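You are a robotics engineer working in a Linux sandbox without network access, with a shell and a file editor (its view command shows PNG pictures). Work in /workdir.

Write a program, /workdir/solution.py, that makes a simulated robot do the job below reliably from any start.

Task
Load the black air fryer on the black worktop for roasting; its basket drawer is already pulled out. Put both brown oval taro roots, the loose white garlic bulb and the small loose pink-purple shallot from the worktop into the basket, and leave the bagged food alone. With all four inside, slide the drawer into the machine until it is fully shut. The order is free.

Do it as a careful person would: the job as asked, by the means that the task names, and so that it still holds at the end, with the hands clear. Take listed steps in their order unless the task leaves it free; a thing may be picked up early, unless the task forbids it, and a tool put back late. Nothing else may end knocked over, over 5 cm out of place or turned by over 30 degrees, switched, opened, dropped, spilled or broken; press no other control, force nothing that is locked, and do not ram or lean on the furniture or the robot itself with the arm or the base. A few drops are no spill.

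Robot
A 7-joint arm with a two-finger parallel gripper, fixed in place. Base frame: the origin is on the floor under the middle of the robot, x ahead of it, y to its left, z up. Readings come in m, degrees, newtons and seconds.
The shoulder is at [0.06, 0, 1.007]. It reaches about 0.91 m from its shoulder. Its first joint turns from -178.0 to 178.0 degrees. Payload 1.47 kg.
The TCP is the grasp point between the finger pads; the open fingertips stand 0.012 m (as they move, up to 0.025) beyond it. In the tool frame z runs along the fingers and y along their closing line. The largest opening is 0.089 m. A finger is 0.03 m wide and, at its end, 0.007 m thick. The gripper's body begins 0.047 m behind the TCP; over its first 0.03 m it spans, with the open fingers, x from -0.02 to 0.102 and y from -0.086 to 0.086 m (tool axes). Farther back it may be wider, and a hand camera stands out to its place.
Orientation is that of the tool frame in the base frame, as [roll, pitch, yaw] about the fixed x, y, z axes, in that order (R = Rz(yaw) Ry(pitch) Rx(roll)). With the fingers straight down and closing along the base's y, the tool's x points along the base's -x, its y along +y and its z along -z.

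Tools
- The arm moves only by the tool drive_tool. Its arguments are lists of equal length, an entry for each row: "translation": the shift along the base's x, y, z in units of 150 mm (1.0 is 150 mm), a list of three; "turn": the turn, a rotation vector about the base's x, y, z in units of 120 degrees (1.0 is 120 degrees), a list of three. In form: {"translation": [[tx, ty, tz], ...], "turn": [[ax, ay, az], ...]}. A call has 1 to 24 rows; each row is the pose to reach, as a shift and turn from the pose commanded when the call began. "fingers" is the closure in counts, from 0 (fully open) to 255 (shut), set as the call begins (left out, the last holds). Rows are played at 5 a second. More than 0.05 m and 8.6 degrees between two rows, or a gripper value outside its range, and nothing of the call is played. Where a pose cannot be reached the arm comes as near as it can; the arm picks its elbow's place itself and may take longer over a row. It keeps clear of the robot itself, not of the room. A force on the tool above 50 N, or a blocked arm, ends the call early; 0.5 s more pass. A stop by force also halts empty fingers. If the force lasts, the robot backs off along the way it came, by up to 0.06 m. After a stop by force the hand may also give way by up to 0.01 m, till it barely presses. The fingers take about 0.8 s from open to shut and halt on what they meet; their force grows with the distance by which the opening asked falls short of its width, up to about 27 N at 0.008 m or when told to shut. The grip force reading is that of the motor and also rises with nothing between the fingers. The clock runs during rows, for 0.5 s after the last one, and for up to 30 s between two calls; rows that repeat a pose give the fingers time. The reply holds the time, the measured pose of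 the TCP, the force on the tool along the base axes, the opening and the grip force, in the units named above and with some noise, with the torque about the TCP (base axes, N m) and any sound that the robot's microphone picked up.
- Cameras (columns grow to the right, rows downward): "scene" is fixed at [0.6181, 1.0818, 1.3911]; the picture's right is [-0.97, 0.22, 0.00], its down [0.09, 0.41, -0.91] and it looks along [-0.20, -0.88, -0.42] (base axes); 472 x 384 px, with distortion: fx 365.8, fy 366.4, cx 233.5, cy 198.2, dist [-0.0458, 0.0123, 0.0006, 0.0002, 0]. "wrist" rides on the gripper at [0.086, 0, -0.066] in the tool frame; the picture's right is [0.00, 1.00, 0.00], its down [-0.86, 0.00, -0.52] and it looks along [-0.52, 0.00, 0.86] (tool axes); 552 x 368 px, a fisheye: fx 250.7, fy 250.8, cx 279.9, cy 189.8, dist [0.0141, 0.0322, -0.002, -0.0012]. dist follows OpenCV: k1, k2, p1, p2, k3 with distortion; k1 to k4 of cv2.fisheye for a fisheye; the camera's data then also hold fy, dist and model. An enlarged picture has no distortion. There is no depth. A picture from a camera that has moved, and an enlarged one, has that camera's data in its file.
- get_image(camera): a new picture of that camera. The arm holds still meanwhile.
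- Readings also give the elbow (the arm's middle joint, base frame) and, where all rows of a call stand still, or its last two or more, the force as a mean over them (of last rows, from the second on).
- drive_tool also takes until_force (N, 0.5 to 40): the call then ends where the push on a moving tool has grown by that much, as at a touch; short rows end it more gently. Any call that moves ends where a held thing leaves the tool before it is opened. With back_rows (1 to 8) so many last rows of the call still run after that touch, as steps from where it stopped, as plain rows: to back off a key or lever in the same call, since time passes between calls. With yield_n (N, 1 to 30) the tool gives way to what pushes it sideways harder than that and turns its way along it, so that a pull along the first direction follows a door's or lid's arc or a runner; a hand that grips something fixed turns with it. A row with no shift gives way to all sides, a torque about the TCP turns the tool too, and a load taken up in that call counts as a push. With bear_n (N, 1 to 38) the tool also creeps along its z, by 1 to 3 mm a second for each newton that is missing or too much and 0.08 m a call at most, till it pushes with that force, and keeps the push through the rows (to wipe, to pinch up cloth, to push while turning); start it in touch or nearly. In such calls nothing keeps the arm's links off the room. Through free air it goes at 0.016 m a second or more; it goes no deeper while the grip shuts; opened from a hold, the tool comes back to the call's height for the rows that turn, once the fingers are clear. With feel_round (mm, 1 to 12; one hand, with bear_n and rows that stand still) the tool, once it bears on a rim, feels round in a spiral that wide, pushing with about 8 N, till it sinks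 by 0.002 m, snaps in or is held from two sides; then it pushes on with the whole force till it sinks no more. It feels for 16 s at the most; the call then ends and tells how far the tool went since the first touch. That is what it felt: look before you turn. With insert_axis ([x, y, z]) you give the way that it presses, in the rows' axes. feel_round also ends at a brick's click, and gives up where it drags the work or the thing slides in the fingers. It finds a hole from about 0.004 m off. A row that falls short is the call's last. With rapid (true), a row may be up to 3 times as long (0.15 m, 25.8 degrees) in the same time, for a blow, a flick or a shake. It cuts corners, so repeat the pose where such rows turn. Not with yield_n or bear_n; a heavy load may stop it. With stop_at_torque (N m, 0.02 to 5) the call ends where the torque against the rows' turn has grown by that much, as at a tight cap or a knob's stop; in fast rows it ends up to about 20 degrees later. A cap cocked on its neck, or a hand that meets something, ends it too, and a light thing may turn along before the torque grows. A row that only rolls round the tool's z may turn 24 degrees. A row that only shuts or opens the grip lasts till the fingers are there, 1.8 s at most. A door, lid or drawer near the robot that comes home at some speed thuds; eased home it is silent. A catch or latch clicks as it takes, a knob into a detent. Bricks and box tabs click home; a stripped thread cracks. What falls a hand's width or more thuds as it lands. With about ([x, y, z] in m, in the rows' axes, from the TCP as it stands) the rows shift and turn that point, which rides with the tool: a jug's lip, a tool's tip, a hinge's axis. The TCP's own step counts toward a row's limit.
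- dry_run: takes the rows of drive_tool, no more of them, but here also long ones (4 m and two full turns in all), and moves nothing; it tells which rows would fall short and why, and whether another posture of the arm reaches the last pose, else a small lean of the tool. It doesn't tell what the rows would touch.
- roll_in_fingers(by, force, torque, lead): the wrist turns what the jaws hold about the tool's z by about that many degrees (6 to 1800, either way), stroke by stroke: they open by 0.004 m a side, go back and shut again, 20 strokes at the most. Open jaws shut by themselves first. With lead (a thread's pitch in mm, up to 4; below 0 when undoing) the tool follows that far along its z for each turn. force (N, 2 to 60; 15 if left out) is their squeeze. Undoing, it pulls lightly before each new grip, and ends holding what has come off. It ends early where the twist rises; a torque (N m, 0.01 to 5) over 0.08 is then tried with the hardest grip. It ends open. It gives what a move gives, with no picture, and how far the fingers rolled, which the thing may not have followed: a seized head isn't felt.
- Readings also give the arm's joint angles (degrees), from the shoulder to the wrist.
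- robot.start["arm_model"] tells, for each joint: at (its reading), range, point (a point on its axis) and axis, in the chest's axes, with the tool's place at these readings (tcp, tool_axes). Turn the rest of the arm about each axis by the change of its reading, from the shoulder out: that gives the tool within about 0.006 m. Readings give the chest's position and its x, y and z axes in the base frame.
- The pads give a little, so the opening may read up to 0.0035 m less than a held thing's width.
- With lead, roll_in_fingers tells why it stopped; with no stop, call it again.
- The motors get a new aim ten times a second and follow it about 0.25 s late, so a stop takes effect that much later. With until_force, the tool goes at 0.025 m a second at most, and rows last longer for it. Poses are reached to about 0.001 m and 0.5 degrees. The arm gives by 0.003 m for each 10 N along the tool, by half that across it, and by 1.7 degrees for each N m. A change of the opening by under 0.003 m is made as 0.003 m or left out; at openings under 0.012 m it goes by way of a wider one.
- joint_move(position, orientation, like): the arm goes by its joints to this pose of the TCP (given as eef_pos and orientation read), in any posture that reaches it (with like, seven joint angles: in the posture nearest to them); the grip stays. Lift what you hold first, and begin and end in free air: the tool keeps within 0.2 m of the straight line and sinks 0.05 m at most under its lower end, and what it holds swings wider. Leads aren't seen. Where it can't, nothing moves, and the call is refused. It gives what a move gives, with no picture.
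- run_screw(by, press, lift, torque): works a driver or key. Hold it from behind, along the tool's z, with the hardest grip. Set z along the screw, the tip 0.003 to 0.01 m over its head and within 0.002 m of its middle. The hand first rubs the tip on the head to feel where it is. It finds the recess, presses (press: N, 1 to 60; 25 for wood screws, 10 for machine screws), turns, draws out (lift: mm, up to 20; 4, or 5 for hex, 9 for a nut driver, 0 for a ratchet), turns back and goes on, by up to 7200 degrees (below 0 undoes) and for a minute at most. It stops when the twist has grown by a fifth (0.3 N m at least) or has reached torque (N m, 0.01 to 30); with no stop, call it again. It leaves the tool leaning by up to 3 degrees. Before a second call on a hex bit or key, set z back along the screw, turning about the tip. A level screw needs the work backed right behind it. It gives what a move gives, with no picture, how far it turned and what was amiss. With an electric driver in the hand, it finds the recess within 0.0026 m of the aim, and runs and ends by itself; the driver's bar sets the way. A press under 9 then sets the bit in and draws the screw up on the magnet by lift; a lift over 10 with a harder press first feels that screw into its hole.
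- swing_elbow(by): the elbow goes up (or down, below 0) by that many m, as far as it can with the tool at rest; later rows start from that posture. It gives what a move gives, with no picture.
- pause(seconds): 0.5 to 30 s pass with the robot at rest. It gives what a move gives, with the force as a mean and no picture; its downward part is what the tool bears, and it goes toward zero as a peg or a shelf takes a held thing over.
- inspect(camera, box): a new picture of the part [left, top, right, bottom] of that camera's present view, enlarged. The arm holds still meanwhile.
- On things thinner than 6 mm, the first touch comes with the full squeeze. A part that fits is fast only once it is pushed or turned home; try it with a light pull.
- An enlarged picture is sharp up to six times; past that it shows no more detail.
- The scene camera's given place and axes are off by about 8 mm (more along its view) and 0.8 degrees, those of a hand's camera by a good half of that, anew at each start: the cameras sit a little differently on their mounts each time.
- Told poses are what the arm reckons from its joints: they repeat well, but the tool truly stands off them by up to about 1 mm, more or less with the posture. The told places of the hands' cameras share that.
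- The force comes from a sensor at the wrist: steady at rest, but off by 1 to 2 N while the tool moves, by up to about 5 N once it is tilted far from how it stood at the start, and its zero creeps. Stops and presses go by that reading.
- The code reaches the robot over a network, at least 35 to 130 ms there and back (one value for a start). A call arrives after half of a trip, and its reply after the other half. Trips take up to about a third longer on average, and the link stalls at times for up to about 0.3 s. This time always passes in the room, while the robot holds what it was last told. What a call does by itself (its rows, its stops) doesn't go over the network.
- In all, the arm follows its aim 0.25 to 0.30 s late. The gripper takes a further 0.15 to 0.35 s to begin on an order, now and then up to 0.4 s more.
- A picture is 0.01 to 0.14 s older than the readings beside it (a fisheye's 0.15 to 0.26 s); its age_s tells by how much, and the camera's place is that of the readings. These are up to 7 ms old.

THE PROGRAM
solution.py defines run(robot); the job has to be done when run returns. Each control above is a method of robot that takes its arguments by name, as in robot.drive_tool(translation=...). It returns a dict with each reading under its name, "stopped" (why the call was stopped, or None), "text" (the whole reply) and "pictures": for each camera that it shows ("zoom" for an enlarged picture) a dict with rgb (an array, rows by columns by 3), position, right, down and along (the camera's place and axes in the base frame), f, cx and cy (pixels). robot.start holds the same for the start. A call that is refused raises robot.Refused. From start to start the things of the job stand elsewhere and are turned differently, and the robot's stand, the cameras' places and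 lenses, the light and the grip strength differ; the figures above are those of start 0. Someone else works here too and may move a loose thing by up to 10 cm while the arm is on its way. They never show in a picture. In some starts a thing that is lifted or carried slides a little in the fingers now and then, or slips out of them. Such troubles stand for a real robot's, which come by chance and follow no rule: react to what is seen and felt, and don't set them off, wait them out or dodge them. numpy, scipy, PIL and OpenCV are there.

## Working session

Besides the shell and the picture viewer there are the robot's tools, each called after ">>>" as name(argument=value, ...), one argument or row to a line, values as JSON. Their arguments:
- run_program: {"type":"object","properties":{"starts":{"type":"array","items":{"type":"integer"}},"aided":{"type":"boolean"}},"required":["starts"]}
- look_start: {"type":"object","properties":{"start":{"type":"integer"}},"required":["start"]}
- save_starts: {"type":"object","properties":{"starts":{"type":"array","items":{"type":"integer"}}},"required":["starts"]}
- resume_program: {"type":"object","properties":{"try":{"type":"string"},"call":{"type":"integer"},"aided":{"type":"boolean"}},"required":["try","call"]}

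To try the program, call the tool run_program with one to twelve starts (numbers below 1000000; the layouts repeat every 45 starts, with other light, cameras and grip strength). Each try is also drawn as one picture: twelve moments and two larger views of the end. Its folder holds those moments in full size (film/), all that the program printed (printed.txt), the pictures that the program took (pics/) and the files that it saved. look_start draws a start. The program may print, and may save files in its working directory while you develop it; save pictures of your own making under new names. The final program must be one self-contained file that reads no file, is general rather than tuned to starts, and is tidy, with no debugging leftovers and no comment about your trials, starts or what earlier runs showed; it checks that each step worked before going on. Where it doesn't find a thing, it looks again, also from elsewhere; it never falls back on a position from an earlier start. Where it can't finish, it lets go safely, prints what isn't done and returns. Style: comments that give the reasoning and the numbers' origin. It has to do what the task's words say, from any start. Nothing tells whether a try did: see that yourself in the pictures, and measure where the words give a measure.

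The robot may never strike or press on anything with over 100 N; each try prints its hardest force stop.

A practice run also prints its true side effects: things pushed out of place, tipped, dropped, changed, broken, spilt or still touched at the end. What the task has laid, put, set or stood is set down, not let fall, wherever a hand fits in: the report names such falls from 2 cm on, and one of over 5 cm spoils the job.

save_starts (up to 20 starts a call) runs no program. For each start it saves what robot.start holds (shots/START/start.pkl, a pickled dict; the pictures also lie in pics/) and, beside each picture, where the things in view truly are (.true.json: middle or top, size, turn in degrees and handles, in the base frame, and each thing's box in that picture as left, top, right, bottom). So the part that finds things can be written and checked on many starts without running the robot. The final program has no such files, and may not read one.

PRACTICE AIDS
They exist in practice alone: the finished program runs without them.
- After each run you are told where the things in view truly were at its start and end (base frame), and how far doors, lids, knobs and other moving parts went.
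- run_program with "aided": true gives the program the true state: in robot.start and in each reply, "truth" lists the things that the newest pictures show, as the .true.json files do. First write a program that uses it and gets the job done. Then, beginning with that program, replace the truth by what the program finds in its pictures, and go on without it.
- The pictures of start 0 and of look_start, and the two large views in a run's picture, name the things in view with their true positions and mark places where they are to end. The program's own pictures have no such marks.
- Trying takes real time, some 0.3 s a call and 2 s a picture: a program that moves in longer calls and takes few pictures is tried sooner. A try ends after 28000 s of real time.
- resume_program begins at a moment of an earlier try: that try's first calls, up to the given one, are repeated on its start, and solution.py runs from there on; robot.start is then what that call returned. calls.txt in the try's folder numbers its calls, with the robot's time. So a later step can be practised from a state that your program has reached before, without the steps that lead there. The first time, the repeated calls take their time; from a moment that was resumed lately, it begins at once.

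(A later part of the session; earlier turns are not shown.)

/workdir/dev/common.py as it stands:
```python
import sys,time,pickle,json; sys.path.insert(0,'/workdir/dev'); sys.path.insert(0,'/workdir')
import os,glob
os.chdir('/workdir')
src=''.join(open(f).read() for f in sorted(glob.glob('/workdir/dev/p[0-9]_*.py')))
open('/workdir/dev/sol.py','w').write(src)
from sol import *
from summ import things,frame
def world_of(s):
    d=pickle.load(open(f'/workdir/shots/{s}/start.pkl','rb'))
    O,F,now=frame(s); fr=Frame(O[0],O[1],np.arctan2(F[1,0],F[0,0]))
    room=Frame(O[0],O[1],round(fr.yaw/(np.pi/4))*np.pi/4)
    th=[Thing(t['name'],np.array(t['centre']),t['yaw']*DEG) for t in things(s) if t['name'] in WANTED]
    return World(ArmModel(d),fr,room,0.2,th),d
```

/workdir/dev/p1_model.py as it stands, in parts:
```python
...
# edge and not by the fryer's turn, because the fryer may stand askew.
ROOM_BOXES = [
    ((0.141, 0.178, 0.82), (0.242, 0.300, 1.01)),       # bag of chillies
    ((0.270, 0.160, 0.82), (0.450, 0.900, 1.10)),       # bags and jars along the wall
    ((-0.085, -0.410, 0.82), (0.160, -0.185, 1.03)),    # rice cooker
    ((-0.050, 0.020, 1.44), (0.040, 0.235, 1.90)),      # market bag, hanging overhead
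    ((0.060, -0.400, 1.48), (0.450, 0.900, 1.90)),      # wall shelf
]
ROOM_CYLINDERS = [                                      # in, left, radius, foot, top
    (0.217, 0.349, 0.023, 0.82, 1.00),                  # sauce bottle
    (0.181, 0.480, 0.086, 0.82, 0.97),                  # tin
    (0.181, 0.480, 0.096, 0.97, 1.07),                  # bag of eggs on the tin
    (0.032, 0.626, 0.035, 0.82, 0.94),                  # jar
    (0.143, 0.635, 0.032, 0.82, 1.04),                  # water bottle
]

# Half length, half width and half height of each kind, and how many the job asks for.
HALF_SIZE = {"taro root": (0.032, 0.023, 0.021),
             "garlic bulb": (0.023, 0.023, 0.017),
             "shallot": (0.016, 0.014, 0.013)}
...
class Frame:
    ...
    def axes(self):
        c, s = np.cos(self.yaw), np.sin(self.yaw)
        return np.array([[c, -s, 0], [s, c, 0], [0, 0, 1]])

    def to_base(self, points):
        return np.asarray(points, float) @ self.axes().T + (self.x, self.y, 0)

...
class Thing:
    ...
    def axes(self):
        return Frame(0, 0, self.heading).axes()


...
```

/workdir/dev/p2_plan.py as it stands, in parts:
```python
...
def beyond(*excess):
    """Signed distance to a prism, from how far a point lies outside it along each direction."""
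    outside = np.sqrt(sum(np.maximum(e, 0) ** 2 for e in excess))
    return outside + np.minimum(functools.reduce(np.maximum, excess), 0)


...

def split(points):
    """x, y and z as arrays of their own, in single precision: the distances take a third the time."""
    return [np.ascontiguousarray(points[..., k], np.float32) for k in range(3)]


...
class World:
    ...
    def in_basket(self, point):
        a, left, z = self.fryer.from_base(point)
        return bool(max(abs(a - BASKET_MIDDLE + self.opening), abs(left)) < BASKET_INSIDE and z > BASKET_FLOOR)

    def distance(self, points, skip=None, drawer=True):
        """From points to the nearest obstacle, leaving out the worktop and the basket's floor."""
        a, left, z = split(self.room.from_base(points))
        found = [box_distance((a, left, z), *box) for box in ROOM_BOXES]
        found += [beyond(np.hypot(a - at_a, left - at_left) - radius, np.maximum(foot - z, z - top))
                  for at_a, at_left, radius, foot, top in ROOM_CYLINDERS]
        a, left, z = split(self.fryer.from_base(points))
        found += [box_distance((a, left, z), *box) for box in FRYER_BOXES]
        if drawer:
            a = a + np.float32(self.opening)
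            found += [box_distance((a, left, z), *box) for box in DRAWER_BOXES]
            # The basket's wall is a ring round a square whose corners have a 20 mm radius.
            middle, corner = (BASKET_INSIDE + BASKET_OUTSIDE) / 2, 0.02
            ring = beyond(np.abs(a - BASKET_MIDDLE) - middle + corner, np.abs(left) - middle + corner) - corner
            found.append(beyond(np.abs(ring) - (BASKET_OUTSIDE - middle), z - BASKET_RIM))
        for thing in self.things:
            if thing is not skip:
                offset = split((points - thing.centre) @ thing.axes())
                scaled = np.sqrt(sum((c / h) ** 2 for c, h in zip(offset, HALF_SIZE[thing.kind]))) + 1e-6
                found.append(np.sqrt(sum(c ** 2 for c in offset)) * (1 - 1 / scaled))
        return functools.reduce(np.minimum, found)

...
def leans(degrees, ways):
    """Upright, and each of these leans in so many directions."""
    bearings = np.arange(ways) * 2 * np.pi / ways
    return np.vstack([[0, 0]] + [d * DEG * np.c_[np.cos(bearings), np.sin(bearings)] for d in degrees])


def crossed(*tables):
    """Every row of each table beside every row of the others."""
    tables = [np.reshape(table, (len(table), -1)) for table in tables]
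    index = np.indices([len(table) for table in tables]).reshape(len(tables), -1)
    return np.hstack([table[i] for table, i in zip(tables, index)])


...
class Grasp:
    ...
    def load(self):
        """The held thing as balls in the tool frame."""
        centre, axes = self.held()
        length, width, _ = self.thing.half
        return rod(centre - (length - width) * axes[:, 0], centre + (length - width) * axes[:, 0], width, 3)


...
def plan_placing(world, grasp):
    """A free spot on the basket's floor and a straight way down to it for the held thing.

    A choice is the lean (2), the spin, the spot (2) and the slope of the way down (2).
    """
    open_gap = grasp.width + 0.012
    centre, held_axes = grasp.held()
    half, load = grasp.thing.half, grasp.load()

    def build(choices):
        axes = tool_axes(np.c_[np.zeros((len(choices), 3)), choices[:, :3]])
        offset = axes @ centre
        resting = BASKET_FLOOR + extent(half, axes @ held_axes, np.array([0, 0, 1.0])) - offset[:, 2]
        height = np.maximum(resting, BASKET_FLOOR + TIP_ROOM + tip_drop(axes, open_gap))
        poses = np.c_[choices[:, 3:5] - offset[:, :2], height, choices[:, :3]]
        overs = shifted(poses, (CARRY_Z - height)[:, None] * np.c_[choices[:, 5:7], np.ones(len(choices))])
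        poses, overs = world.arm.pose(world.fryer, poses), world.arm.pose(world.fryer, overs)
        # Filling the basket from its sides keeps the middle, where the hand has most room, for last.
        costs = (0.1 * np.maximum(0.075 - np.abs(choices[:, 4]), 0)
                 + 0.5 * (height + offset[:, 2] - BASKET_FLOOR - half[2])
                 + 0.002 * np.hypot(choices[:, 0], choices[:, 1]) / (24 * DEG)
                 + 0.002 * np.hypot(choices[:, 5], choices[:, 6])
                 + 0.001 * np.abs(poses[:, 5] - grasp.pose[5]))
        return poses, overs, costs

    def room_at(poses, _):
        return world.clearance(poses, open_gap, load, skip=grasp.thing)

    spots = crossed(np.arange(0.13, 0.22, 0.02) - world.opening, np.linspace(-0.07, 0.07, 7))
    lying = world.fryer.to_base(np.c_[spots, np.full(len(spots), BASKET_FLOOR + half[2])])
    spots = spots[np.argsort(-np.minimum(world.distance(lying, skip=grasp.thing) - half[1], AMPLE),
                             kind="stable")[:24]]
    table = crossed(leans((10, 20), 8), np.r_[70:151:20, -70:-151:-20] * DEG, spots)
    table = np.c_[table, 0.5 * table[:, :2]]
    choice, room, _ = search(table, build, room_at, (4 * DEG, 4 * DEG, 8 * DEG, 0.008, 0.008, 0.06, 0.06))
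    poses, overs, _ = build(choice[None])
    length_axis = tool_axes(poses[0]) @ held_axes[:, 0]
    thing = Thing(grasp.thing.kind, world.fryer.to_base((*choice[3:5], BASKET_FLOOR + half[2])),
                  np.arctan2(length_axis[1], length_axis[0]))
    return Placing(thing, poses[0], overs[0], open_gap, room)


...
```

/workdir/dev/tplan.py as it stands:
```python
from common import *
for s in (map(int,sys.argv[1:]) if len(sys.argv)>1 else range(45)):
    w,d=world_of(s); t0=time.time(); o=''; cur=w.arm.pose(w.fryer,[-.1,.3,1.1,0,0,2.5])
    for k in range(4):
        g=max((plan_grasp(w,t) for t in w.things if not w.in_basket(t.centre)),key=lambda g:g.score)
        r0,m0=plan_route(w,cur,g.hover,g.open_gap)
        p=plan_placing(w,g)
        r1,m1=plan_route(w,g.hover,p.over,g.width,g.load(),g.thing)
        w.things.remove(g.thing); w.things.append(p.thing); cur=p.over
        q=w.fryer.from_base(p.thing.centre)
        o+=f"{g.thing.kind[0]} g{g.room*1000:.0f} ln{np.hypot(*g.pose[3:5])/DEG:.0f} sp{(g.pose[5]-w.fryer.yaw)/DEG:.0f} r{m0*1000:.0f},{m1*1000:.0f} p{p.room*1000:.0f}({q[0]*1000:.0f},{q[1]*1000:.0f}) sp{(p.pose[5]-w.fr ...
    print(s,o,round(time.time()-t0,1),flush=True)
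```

View /workdir/v/a.png

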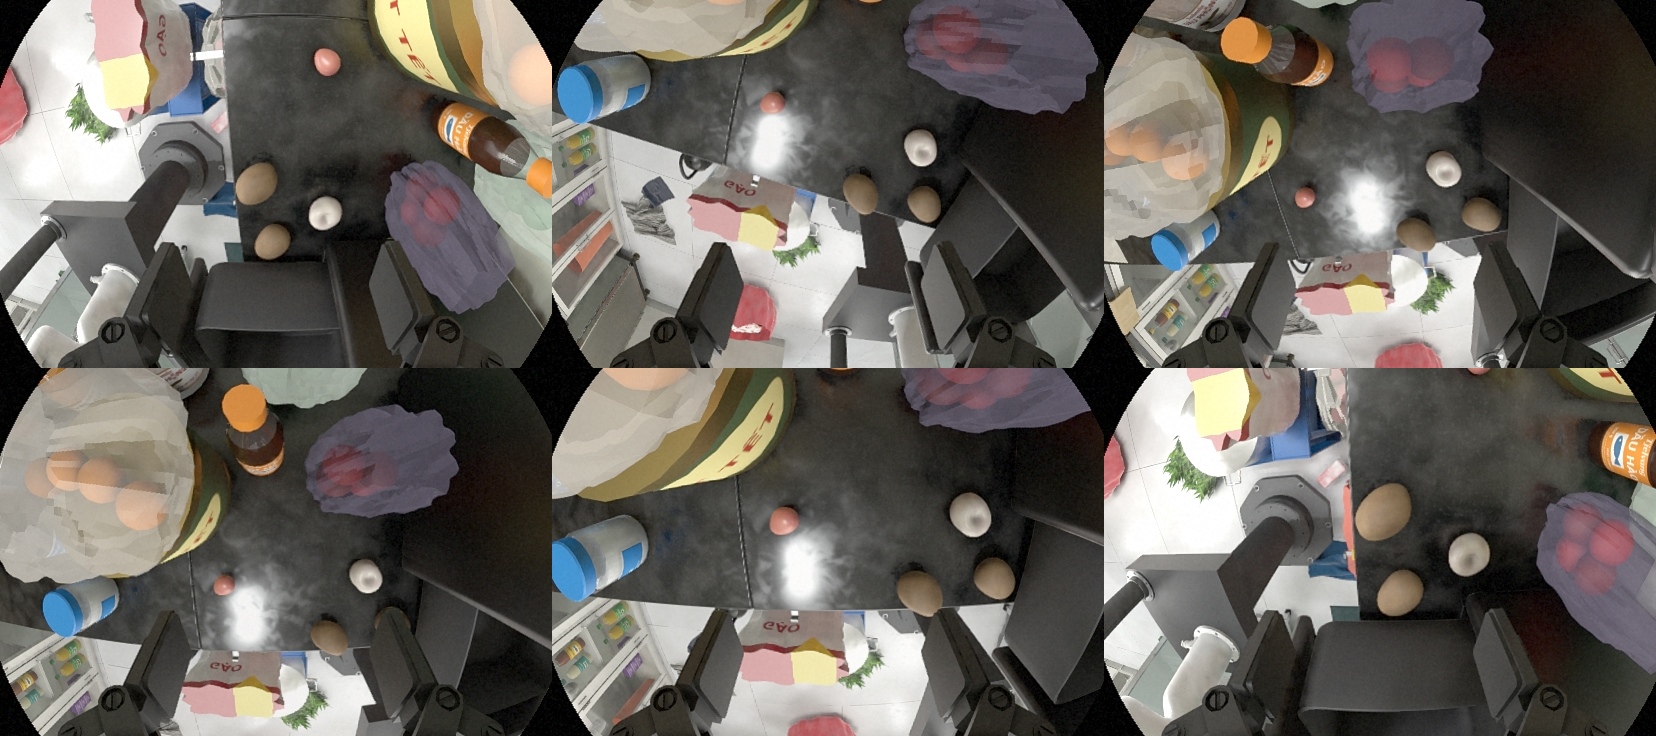

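```bash
cd /workdir; python3 - <<'E'
import re
s=open('dev/p1_model.py').read()
a=s.index('ROOM_BOXES = ['); b=s.index('# Half length')
s=s[:a]+'''ROOM_BOXES = [
    ((0.270, 0.160, 0.82), (0.450, 0.900, 1.10)),       # bags and jars along the wall
    ((0.190, 0.610, 0.82), (0.310, 0.730, 1.12)),       # utensil pot
    ((-0.085, -0.410, 0.82), (0.160, -0.185, 1.03)),    # rice cooker
    ((-0.050, 0.020, 1.44), (0.040, 0.235, 1.90)),      # market bag, hanging overhead
    ((0.060, -0.400, 1.48), (0.450, 0.900, 1.90)),      # wall shelf
]
ROOM_OVALS = [                                          # middle (2), half axes (2), foot, top
    (0.192, 0.239, 0.052, 0.062, 0.82, 1.01),           # bag of chillies
    (0.223, 0.351, 0.027, 0.027, 0.82, 1.00),           # sauce bottle
    (0.182, 0.480, 0.085, 0.085, 0.82, 0.97),           # tin
    (0.183, 0.480, 0.084, 0.097, 0.97, 1.07),           # bag of crackers on the tin
    (0.032, 0.630, 0.036, 0.036, 0.82, 0.93),           # salt jar
    (0.142, 0.640, 0.031, 0.031, 0.82, 1.04),           # water bottle
]

'''+s[b:]
open('dev/p1_model.py','w').write(s)
s=open('dev/p2_plan.py').read()
s=s.replace('''def split(points):''','''def oval_distance(offsets, half_axes):
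    """Signed distance to an ellipse or ellipsoid, measured along the ray from its middle."""
    scaled = np.sqrt(sum((c / h) ** 2 for c, h in zip(offsets, half_axes))) + 1e-6
    return np.sqrt(sum(c ** 2 for c in offsets)) * (1 - 1 / scaled)


def split(points):''')
s=s.replace('''        found += [beyond(np.hypot(a - at_a, left - at_left) - radius, np.maximum(foot - z, z - top))
                  for at_a, at_left, radius, foot, top in ROOM_CYLINDERS]''','''        found += [beyond(oval_distance((a - at_a, left - at_left), half_axes), np.maximum(foot - z, z - top))
                  for at_a, at_left, *half_axes, foot, top in ROOM_OVALS]''')
s=s.replace('''                offset = split((points - thing.centre) @ thing.axes())
                scaled = np.sqrt(sum((c / h) ** 2 for c, h in zip(offset, HALF_SIZE[thing.kind]))) + 1e-6
                found.append(np.sqrt(sum(c ** 2 for c in offset)) * (1 - 1 / scaled))
''','''                # Brushing what already lies in the basket does no harm, so it needs less room.
                allowance = 0.008 if self.in_basket(thing.centre) else 0.0
                offsets = split((points - thing.centre) @ thing.axes())
                found.append(oval_distance(offsets, HALF_SIZE[thing.kind]) + allowance)
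''')
s=s.replace('''        # Filling the basket from its sides keeps the middle, where the hand has most room, for last.
        costs = (0.1 * np.maximum(0.075 - np.abs(choices[:, 4]), 0)
''','''        costs = (0.15 * np.hypot(choices[:, 3] - usual[0], np.abs(choices[:, 4]) - usual[1])
''')
s=s.replace('''    half, load = grasp.thing.half, grasp.load()
''','''    half, load = grasp.thing.half, grasp.load()
    # The taro roots go to the sides and the small things behind them, so that all four fit.
    usual = (-0.03, 0.06) if grasp.thing.kind == "taro root" else (0.025, 0.03)
''')
s=s.replace("spots = crossed(np.arange(0.13, 0.22, 0.02) - world.opening, np.linspace(-0.07, 0.07, 7))","spots = crossed((-0.05, -0.025, 0, 0.025), np.linspace(-0.06, 0.06, 5))")
a=s.index("    lying = world.fryer.to_base(np.c_[spots"); b=s.index("    table = crossed(leans((10, 20), 8)")
s=s[:a]+s[b:]
s=s.replace("np.r_[70:151:20, -70:-151:-20]","np.r_[50:151:20, -50:-151:-20]").replace("0.5 * table[:, :2]]","0.7 * table[:, :2]]")
open('dev/p2_plan.py','w').write(s)
E
OMP_NUM_THREADS=1 python3 dev/tplan.py | sed -e 's/ ln[0-9]* sp[-0-9]* r/ r/g'
```

```text
0 g g19 r24,21 p18(0,-30) sp110| t g62 r24,25 p14(-29,59) sp-119| t g58 r23,13 p10(-54,-48) sp47| s g39 r15,16 p12(25,30) sp150|  3.0
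1 t g22 r44,27 p15(-24,-53) sp122| t g67 r18,25 p14(-29,59) sp-119| s g16 r22,16 p12(25,30) sp150| g g16 r17,18 p12(4,-8) sp68|  3.3
2 t g16 r-10,17 p16(-27,-60) sp119| t g61 r23,18 p14(-27,56) sp-119| s g16 r20,16 p11(25,29) sp150| g g16 r22,19 p16(4,-14) sp63|  3.1
3 g g20 r28,22 p11(16,-31) sp143| t g47 r25,25 p14(-29,59) sp-119| t g73 r23,10 p8(-40,-45) sp50| s g2 r11,12 p17(3,24) sp133|  3.3
4 g g34 r45,17 p11(13,-33) sp147| s g17 r18,15 p11(25,30) sp150| t g30 r18,11 p11(-31,60) sp-119| t g47 r12,16 p9(-39,-56) sp50|  2.7
5 g g21 r23,17 p11(13,-33) sp147| t g60 r15,27 p15(-29,57) sp-121| t g16 r18,9 p8(-42,-52) sp54| s g17 r14,17 p14(5,18) sp137|  3.5
6 t g18 r37,29 p16(-26,-55) sp121| s g23 r32,15 p11(25,30) sp150| g g16 r25,27 p16(-11,4) sp51| t g16 r31,16 p13(-29,66) sp63|  3.0
7 t g42 r44,31 p16(-26,-55) sp121| g g17 r19,18 p16(-17,26) sp64| s g25 r22,18 p10(30,24) sp165| t g46 r24,15 p9(-49,69) sp129|  3.2
8 g g16 r18,17 p11(13,-33) sp147| s g17 r18,15 p12(25,30) sp150| t g20 r25,21 p12(-32,57) sp-118| t g16 r19,17 p10(-39,-56) sp48|  3.0
9 g g16 r21,17 p9(19,-33) sp143| t g16 r20,17 p14(-24,62) sp54| s g16 r20,14 p12(21,38) sp151| t g16 r14,14 p9(-24,-63) sp55|  3.4
10 g g36 r50,17 p11(13,-33) sp147| t g23 r22,25 p14(-29,59) sp-119| t g16 r19,15 p12(-50,-39) sp42| s g44 r17,16 p12(25,30) sp150|  2.6
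11 t g54 r44,27 p15(-24,-53) sp122| t g36 r19,32 p15(-29,57) sp-121| s g16 r26,16 p12(25,30) sp150| g g16 r22,16 p14(2,-5) sp83|  3.1
12 s g25 r54,16 p15(0,-30) sp130| t g31 r5,25 p14(-29,59) sp-119| g g17 r18,14 p11(25,30) sp150| t g57 r16,17 p10(-34,-64) sp57|  2.6
13 g g18 r50,17 p11(13,-33) sp147| s g33 r23,15 p11(25,30) sp150| t g16 r17,17 p13(-33,61) sp-120| t g55 r21,10 p9(-43,-53) sp48|  2.9
14 g g19 r25,15 p11(8,-34) sp137| s g20 r23,15 p11(25,30) sp150| t g46 r25,11 p11(-31,60) sp-119| t g73 r12,9 p8(-43,-55) sp60|  2.6
15 g g23 r30,17 p11(13,-33) sp147| s g36 r18,15 p11(25,30) sp150| t g29 r25,21 p14(-25,62) sp52| t g10 r23,10 p7(-31,-59) sp53|  3.0
16 g g20 r50,17 p11(13,-33) sp147| s g18 r20,15 p11(25,30) sp150| t g67 r20,11 p11(-31,60) sp-119| t g26 r12,15 p11(-33,-66) sp59|  2.4
17 t g32 r44,27 p15(-24,-53) sp122| g g16 r20,14 p10(25,30) sp150| t g17 r16,13 p13(-33,64) sp-58| s g23 r14,23 p16(-0,-10) sp61|  2.9
18 g g16 r16,17 p10(20,-27) sp148| t g59 r20,24 p14(-29,59) sp-119| s g33 r30,20 p15(21,31) sp123| t g16 r14,12 p12(-26,-64) sp55|  3.4
19 g g20 r31,17 p9(19,-33) sp143| t g53 r14,25 p14(-29,59) sp-119| t g58 r23,11 p11(-47,-36) sp49| s g34 r13,16 p12(25,30) sp150|  2.5
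20 g g16 r16,16 p10(13,-33) sp147| s g28 r26,15 p11(25,30) sp150| t g73 r20,17 p13(-33,61) sp-120| t g16 r21,8 p8(-42,-51) sp53|  2.4
21 g g16 r20,21 p18(0,-30) sp110| t g38 r24,25 p14(-29,59) sp-119| s g36 r30,15 p11(25,30) sp150| t g48 r25,10 p10(-54,-47) sp49|  2.9
22 g g43 r50,17 p11(13,-33) sp147| t g24 r13,27 p15(-29,57) sp-121| t g17 r25,19 p6(-35,-62) sp75| s g16 r18,15 p12(25,30) sp150|  2.8
23 t g37 r37,27 p15(-24,-53) sp122| g g19 r20,13 p10(25,30) sp150| t g18 r18,14 p12(-29,59) sp-59| s g16 r14,23 p16(-13,-6) sp71|  2.9
24 g g35 r35,17 p11(13,-33) sp147| t g40 r22,25 p14(-29,59) sp-119| s g22 r25,16 p11(25,30) sp150| t g16 r19,10 p9(-36,-60) sp55|  3.0
25 t g49 r44,30 p16(-26,-54) sp119| g g18 r18,14 p12(23,16) sp149| s g18 r24,35 p16(-30,58) sp-118| t g17 r24,12 p13(-58,15) sp-35|  3.5
26 g g16 r21,17 p9(19,-33) sp143| t g56 r12,24 p14(-29,59) sp-119| t g30 r23,15 p11(-27,-65) sp50| s g2 r15,15 p15(3,23) sp139|  3.4
27 t g64 r44,27 p15(-24,-53) sp122| t g16 r20,18 p14(-27,56) sp-119| g g16 r13,15 p11(25,30) sp150| s g33 r23,21 p16(3,-10) sp63|  3.2
28 t g51 r44,19 p16(-24,-57) sp117| g g18 r19,15 p11(25,30) sp150| s g34 r17,20 p15(-26,3) sp68| t g16 r2,12 p12(-30,62) sp-56|  3.2
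29 t g21 r24,24 p15(-28,-58) sp120| g g16 r20,20 p16(-17,26) sp64| t g21 r16,15 p6(-42,71) sp108| s g34 r17,17 p11(25,-30) sp-150|  3.4
30 t g33 r33,19 p16(-24,-57) sp117| t g23 r22,17 p14(-27,56) sp-119| g g16 r13,15 p11(25,30) sp150| s g17 r17,25 p17(-3,-11) sp67|  3.3
31 s g43 r54,16 p15(0,-30) sp130| g g17 r6,14 p11(25,30) sp150| t g32 r24,15 p11(-30,63) sp96| t g16 r15,10 p10(-25,-66) sp58|  3.2
32 g g21 r40,17 p11(13,-33) sp147| s g48 r17,15 p11(25,30) sp150| t g17 r21,12 p12(-31,60) sp-119| t g63 r12,11 p9(-44,-44) sp49|  2.8
33 g g16 r16,19 p11(16,-31) sp143| t g21 r19,24 p15(-29,57) sp-121| t g42 r29,12 p9(-33,-60) sp60| s g61 r17,16 p11(25,30) sp150|  3.2
34 g g46 r50,17 p11(13,-33) sp147| t g70 r13,27 p15(-29,57) sp-121| t g25 r25,15 p12(-50,-39) sp42| s g9 r17,11 p11(24,35) sp155|  3.3
35 g g28 r29,17 p11(13,-33) sp147| t g27 r22,25 p14(-29,59) sp-119| t g72 r23,9 p9(-41,-55) sp56| s g28 r9,14 p12(23,31) sp148|  3.0
36 g g45 r50,17 p11(13,-33) sp147| s g22 r26,15 p11(25,30) sp150| t g16 r18,21 p13(-30,61) sp48| t g26 r25,11 p9(-44,-44) sp49|  2.5
37 g g19 r44,17 p10(20,-27) sp148| t g73 r14,15 p14(-30,-60) sp60| t g51 r17,25 p14(-29,59) sp-119| s g15 r30,19 p16(2,22) sp130|  3.0
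38 s g22 r50,19 p13(21,-28) sp136| g g16 r13,18 p15(-22,-6) sp119| t g32 r16,20 p13(-29,-66) sp119| t g17 r19,16 p11(-26,57) sp51|  2.7
39 g g20 r20,16 p11(20,-29) sp145| t g22 r13,15 p13(-30,-60) sp60| s g27 r20,28 p15(15,23) sp-103| t g45 r24,18 p11(-27,58) sp100|  2.6
40 t g29 r44,19 p16(-24,-57) sp117| g g16 r23,14 p11(25,30) sp150| s g17 r21,22 p17(-0,-10) sp61| t g16 r16,13 p13(-28,60) sp-58|  2.9
41 t g55 r45,23 p16(-26,-58) sp120| g g24 r26,15 p11(25,30) sp150| s g38 r22,26 p15(-17,-4) sp64| t g16 r20,14 p13(-29,57) sp-57|  3.0
42 g g20 r20,17 p11(13,-33) sp147| s g45 r26,15 p11(25,30) sp150| t g16 r16,29 p14(-33,60) sp-120| t g24 r26,9 p7(-43,-43) sp49|  2.7
43 t g21 r41,18 p15(-26,-61) sp119| t g62 r20,26 p15(-28,58) sp-121| g g16 r25,15 p11(25,30) sp150| s g16 r17,18 p14(-27,-6) sp66|  2.9
44 t g55 r44,19 p16(-26,-62) sp119| t g16 r18,31 p15(-29,59) sp-119| g g16 r23,15 p11(25,30) sp150| s g18 r24,22 p16(-7,-12) sp73|  3.4
```

```bash
cd /workdir && ls -la . dev runs && cat dev/p1_model.py
```

```text
.:
total 48
drwxr-xr-x  8 agent agent 4096 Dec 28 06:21 .
drwxr-xr-x 22 root  root  4096 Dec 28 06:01 ..
drwxr-xr-x  2 agent agent 4096 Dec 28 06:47 dev
-rw-r--r--  1 agent agent  651 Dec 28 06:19 mont.py
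drwxr-xr-x  2 agent agent 4096 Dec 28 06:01 pics
drwxr-xr-x  6 agent agent 4096 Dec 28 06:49 runs
drwxr-xr-x 47 agent agent 4096 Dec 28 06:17 shots
-rw-r--r--  1 agent agent 2490 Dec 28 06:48 solution.py
drwxr-xr-x  3 agent agent 4096 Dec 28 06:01 start0
-rw-r--r--  1 agent agent 1173 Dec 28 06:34 summ.py
-rw-r--r--  1 agent agent  641 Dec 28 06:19 summ2.py
drwxr-xr-x  2 agent agent 4096 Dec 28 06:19 v

dev:
total 96
drwxr-xr-x 2 agent agent  4096 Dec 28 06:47 .
drwxr-xr-x 8 agent agent  4096 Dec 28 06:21 ..
-rw-r--r-- 1 agent agent   176 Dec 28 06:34 cal3.npy
-rw-r--r-- 1 agent agent  1146 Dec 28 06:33 cal3.py
-rw-r--r-- 1 agent agent   659 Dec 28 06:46 common.py
-rw-r--r-- 1 agent agent  1753 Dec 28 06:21 explib.py
-rw-r--r-- 1 agent agent   649 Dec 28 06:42 ov.py
-rw-r--r-- 1 agent agent 10229 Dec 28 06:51 p1_model.py
-rw-r--r-- 1 agent agent 15299 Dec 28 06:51 p2_plan.py
-rw-r--r-- 1 agent agent 25528 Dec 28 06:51 sol.py
-rw-r--r-- 1 agent agent   932 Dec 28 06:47 tmap.py
-rw-r--r-- 1 agent agent   854 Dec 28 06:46 tplan.py
-rw-r--r-- 1 agent agent  3064 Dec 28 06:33 viz.py

runs:
total 24
drwxr-xr-x 6 agent agent 4096 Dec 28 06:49 .
drwxr-xr-x 8 agent agent 4096 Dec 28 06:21 ..
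drwxr-xr-x 3 agent agent 4096 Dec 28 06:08 002_start1
drwxr-xr-x 4 agent agent 4096 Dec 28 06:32 005_start3
drwxr-xr-x 4 agent agent 4096 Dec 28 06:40 006_start36
drwxr-xr-x 4 agent agent 4096 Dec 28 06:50 007_start40
"""Load the air fryer with two taro roots, a garlic bulb and a shallot, then shut its drawer.

1. Find the fryer in the start pictures, then measure it from close by with the wrist camera.
2. Draw the drawer out to its end if it stands short of it: the hand needs the whole opening.
3. Thing by thing: look, choose a grasp that clears the clutter, carry, set down in the basket.
4. Count the things in the basket, push the drawer home and see that it stays there.

Lengths are in m and angles in radians unless a name or a call says degrees. A hand pose is
[x, y, z, lean_x, lean_y, spin] in the base frame: the TCP, the way and the angle by which the
wrist leans from upright, and the bearing of the wrist camera round the tool's axis.
"""
import functools
import itertools
from dataclasses import dataclass, field

import cv2
import numpy as np
from scipy import ndimage, optimize
from scipy.spatial.transform import Rotation

DEG = np.pi / 180

# ---------------------------------------------------------------------------------------------
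# Sizes, measured in calibrated pictures. They are given in the fryer's frame: the origin is on
# the floor under the handle's bar when the drawer is shut, "in" runs the way the drawer shuts,
# "left" along the worktop to the loose things, z up. Where that frame lies is seen at run time.
# ---------------------------------------------------------------------------------------------
WORKTOP_Z = 0.82
WORKTOP_EDGE = -0.064
TRAVEL = 0.2
HANDLE_Z, HANDLE_RADIUS, HANDLE_HALF = 0.955, 0.008, 0.055
PANEL_FRONT, PANEL_BACK, PANEL_HALF, PANEL_Z = 0.047, 0.065, 0.133, (0.835, 1.005)
BASKET_MIDDLE, BASKET_INSIDE, BASKET_OUTSIDE = 0.19, 0.113, 0.123
BASKET_FLOOR, BASKET_RIM = 0.848, 0.958
DIAL_FACE, DIAL_LEFT, DIAL_Z, DIAL_RADIUS = 0.038, 0.052, 1.103, 0.019

# Boxes are (low corner, high corner).
FRYER_BOXES = [
    ((0.049, -0.150, 1.035), (0.352, 0.150, 1.200)),    # housing
    ((0.068, 0.135, 0.820), (0.352, 0.163, 1.070)),     # side walls
    ((0.068, -0.163, 0.820), (0.352, -0.135, 1.070)),
    ((0.022, 0.032, 1.082), (0.050, 0.072, 1.124)),     # dials, which must not be touched
    ((0.022, -0.072, 1.082), (0.050, -0.032, 1.124)),
]
DRAWER_BOXES = [                                        # when shut; the basket is added to these
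    ((PANEL_FRONT, -PANEL_HALF, PANEL_Z[0]), (PANEL_BACK, PANEL_HALF, PANEL_Z[1])),
    ((-HANDLE_RADIUS, -HANDLE_HALF - HANDLE_RADIUS, HANDLE_Z - HANDLE_RADIUS),
     (PANEL_FRONT, HANDLE_HALF + HANDLE_RADIUS, HANDLE_Z + HANDLE_RADIUS)),
]
# The kitchen's standing clutter, which the hand keeps out of. It is placed by the worktop's
# edge and not by the fryer's turn, because the fryer may stand askew.
ROOM_BOXES = [
    ((0.270, 0.160, 0.82), (0.450, 0.900, 1.10)),       # bags and jars along the wall
    ((0.190, 0.610, 0.82), (0.310, 0.730, 1.12)),       # utensil pot
    ((-0.085, -0.410, 0.82), (0.160, -0.185, 1.03)),    # rice cooker
    ((-0.050, 0.020, 1.44), (0.040, 0.235, 1.90)),      # market bag, hanging overhead
    ((0.060, -0.400, 1.48), (0.450, 0.900, 1.90)),      # wall shelf
]
ROOM_OVALS = [                                          # middle (2), half axes (2), foot, top
    (0.192, 0.239, 0.052, 0.062, 0.82, 1.01),           # bag of chillies
    (0.223, 0.351, 0.027, 0.027, 0.82, 1.00),           # sauce bottle
    (0.182, 0.480, 0.085, 0.085, 0.82, 0.97),           # tin
    (0.183, 0.480, 0.084, 0.097, 0.97, 1.07),           # bag of crackers on the tin
    (0.032, 0.630, 0.036, 0.036, 0.82, 0.93),           # salt jar
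    (0.142, 0.640, 0.031, 0.031, 0.82, 1.04),           # water bottle
]

# Half length, half width and half height of each kind, and how many the job asks for.
HALF_SIZE = {"taro root": (0.032, 0.023, 0.021),
             "garlic bulb": (0.023, 0.023, 0.017),
             "shallot": (0.016, 0.014, 0.013)}
WANTED = {"taro root": 2, "garlic bulb": 1, "shallot": 1}

FULL_GAP = 0.089
PAD_HALF_WIDTH, PAD_THICKNESS = 0.016, 0.007


class Unfinished(Exception):
    """The job cannot go on; the message says why."""


def unit(v):
    return v / np.linalg.norm(v, axis=-1, keepdims=True)


def dot(a, b):
    return np.sum(a * b, axis=-1, keepdims=True)


def wrap(angle, period=2 * np.pi):
    return (angle + period / 2) % period - period / 2


def grid(*axes):
    return np.array(list(itertools.product(*axes)), float)


@dataclass
class Frame:
    """An upright frame on the floor."""
    x: float
    y: float
    yaw: float

    def axes(self):
        c, s = np.cos(self.yaw), np.sin(self.yaw)
        return np.array([[c, -s, 0], [s, c, 0], [0, 0, 1]])

    def to_base(self, points):
        return np.asarray(points, float) @ self.axes().T + (self.x, self.y, 0)

    def from_base(self, points):
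        return (np.asarray(points, float) - (self.x, self.y, 0)) @ self.axes()


@dataclass(eq=False)
class Thing:
    kind: str
    centre: np.ndarray
    heading: float = 0.0        # bearing of its long axis

    @property
    def half(self):
        return np.array(HALF_SIZE[self.kind])

    def axes(self):
        return Frame(0, 0, self.heading).axes()


# ---------------------------------------------------------------------------------------------
# The robot's shape
# ---------------------------------------------------------------------------------------------
def tool_axes(poses):
    """Rotation matrices (columns: the tool's x, y, z) of one pose or many."""
    poses = np.asarray(poses, float)
    flat = poses.reshape(-1, 6)
    zero = np.zeros(len(flat))
    lean = Rotation.from_rotvec(np.c_[-flat[:, 4], flat[:, 3], zero])
    spin = Rotation.from_rotvec(np.c_[zero, zero, flat[:, 5]])
    return ((lean * spin).as_matrix() * (1, -1, -1)).reshape(poses.shape[:-1] + (3, 3))


def linkage(gap):
    """Angle of the fingers' 55 mm links from the tool's axis, and the fingertips' tool z."""
    angle = np.arcsin((0.0355 - (FULL_GAP - gap) / 2) / 0.055)
    return angle, 0.055 * np.cos(angle) - 0.030


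def rod(start, end, radius, count):
    """Balls (x, y, z, radius) along a line."""
    return np.c_[np.linspace(start, end, count), np.full(count, radius)]


def finger_balls(gap):
    """Both fingers as balls in the tool frame, after enlarged pictures of the hand."""
    angle, tip = linkage(gap)
    y = gap / 2
    knuckle = (0, 0.035 + 0.052 * np.sin(angle + 0.41), -0.091 + 0.052 * np.cos(angle + 0.41))
    parts = [rod((0, y + 0.012, tip - 0.045), knuckle, 0.008, 4), rod(knuckle, (0, 0.047, -0.085), 0.008, 3)]
    for x in (-0.0125, 0, 0.0125):
        parts.append(rod((x, y + 0.0035, tip - 0.0035), (x, y + 0.0035, tip - 0.036), 0.0036, 4))
    for x in (-0.007, 0.007):
        parts.append(rod((x, y + 0.009, tip - 0.012), (x, y + 0.012, tip - 0.046), 0.006, 3))
    one = np.vstack(parts)
    return np.vstack([one, one * (1, -1, 1, 1)])


def body_balls():
    """The rest of the hand: its tapering body, the box on its back, the camera and the flange."""
    parts = [rod((sx * 0.012, y, -0.059), (sx * 0.026, y, -0.140), 0.012, 6)
             for sx in (-1, 1) for y in (-0.038, -0.019, 0, 0.019, 0.038)]
    parts += [rod((-0.052, y, -0.085), (-0.052, y, -0.113), 0.005, 3) for y in (-0.012, 0.012)]
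    parts += [rod((0.091, -0.007, -0.080), (0.091, 0.007, -0.080), 0.018, 2),
              rod((0.040, 0, -0.116), (0.075, 0, -0.091), 0.009, 4),
              rod((0, -0.043, -0.162), (0, 0.043, -0.162), 0.010, 2),
              rod((0, 0, -0.160), (0, 0, -0.265), 0.040, 5)]
    return np.vstack(parts)


BODY_BALLS = body_balls()


class ArmModel:
    """The arm with its elbow up, which is the posture its controller settles in."""

    def __init__(self, start):
        model = start["arm_model"]
        joints = np.array(model["point"])
        self.shoulder = np.array(start["chest position"]) + joints[1] @ np.array(start["chest axes"])
        self.upper = np.linalg.norm(joints[3] - joints[1])
        self.fore = np.linalg.norm(joints[5] - joints[3])
        self.fore_bend = np.arccos(unit(joints[5] - joints[3]) @ model["axis"][4])
        hand, z = np.array(model["tcp"]) - joints[5], np.array(model["tool_axes"][2])
        self.hand_length = hand @ z
        self.hand_offset = np.linalg.norm(hand - self.hand_length * z)

    def posture(self, poses):
        """The wrist's place, the forearm's direction, joints 6 and 7 and the reach to spare."""
        axes = tool_axes(poses)
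        x, y, z = axes[..., 0], axes[..., 1], axes[..., 2]
        flange = poses[..., :3] - self.hand_length * z
        forearm = unit(flange - self.shoulder)
        for _ in range(4):      # the wrist's offset and the forearm's direction depend on each other
            outward = unit(forearm - dot(forearm, z) * z)
            wrist = flange - self.hand_offset * outward
            span = np.linalg.norm(wrist - self.shoulder, axis=-1, keepdims=True)
            along = (wrist - self.shoulder) / span
            up = unit((0, 0, 1) - along[..., 2:] * along)
            cosine = (self.fore ** 2 + span ** 2 - self.upper ** 2) / (2 * self.fore * span)
            dip = np.arccos(np.clip(cosine, -1, 1)) + self.fore_bend
            forearm = np.cos(dip) * along - np.sin(dip) * up
        joint6 = np.arccos(dot(forearm, z))[..., 0]
        joint7 = -np.arctan2(dot(outward, y), dot(outward, x))[..., 0]
        return wrist, forearm, joint6, joint7, self.upper + self.fore - span[..., 0]

    def bearing(self, poses):
        return np.arctan2(poses[..., 1] - self.shoulder[1], poses[..., 0] - self.shoulder[0])

    def unwound(self, poses, joint7=None):
        """The same poses with the spin counted as joint 7 counts it, so that no way between
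        two of them runs over that joint's stop."""
        poses = np.array(poses, float)
        near = self.bearing(poses) - (self.posture(poses)[3] if joint7 is None else joint7)
        poses[..., 5] = near + wrap(poses[..., 5] - near)
        return poses

    def pose(self, frame, local):
        """Base-frame poses of poses given in a frame."""
        local = np.asarray(local, float)
        lean = local[..., 3:5] @ frame.axes()[:2, :2].T
        return self.unwound(np.concatenate([frame.to_base(local[..., :3]), lean, local[..., 5:] + frame.yaw], -1))
```

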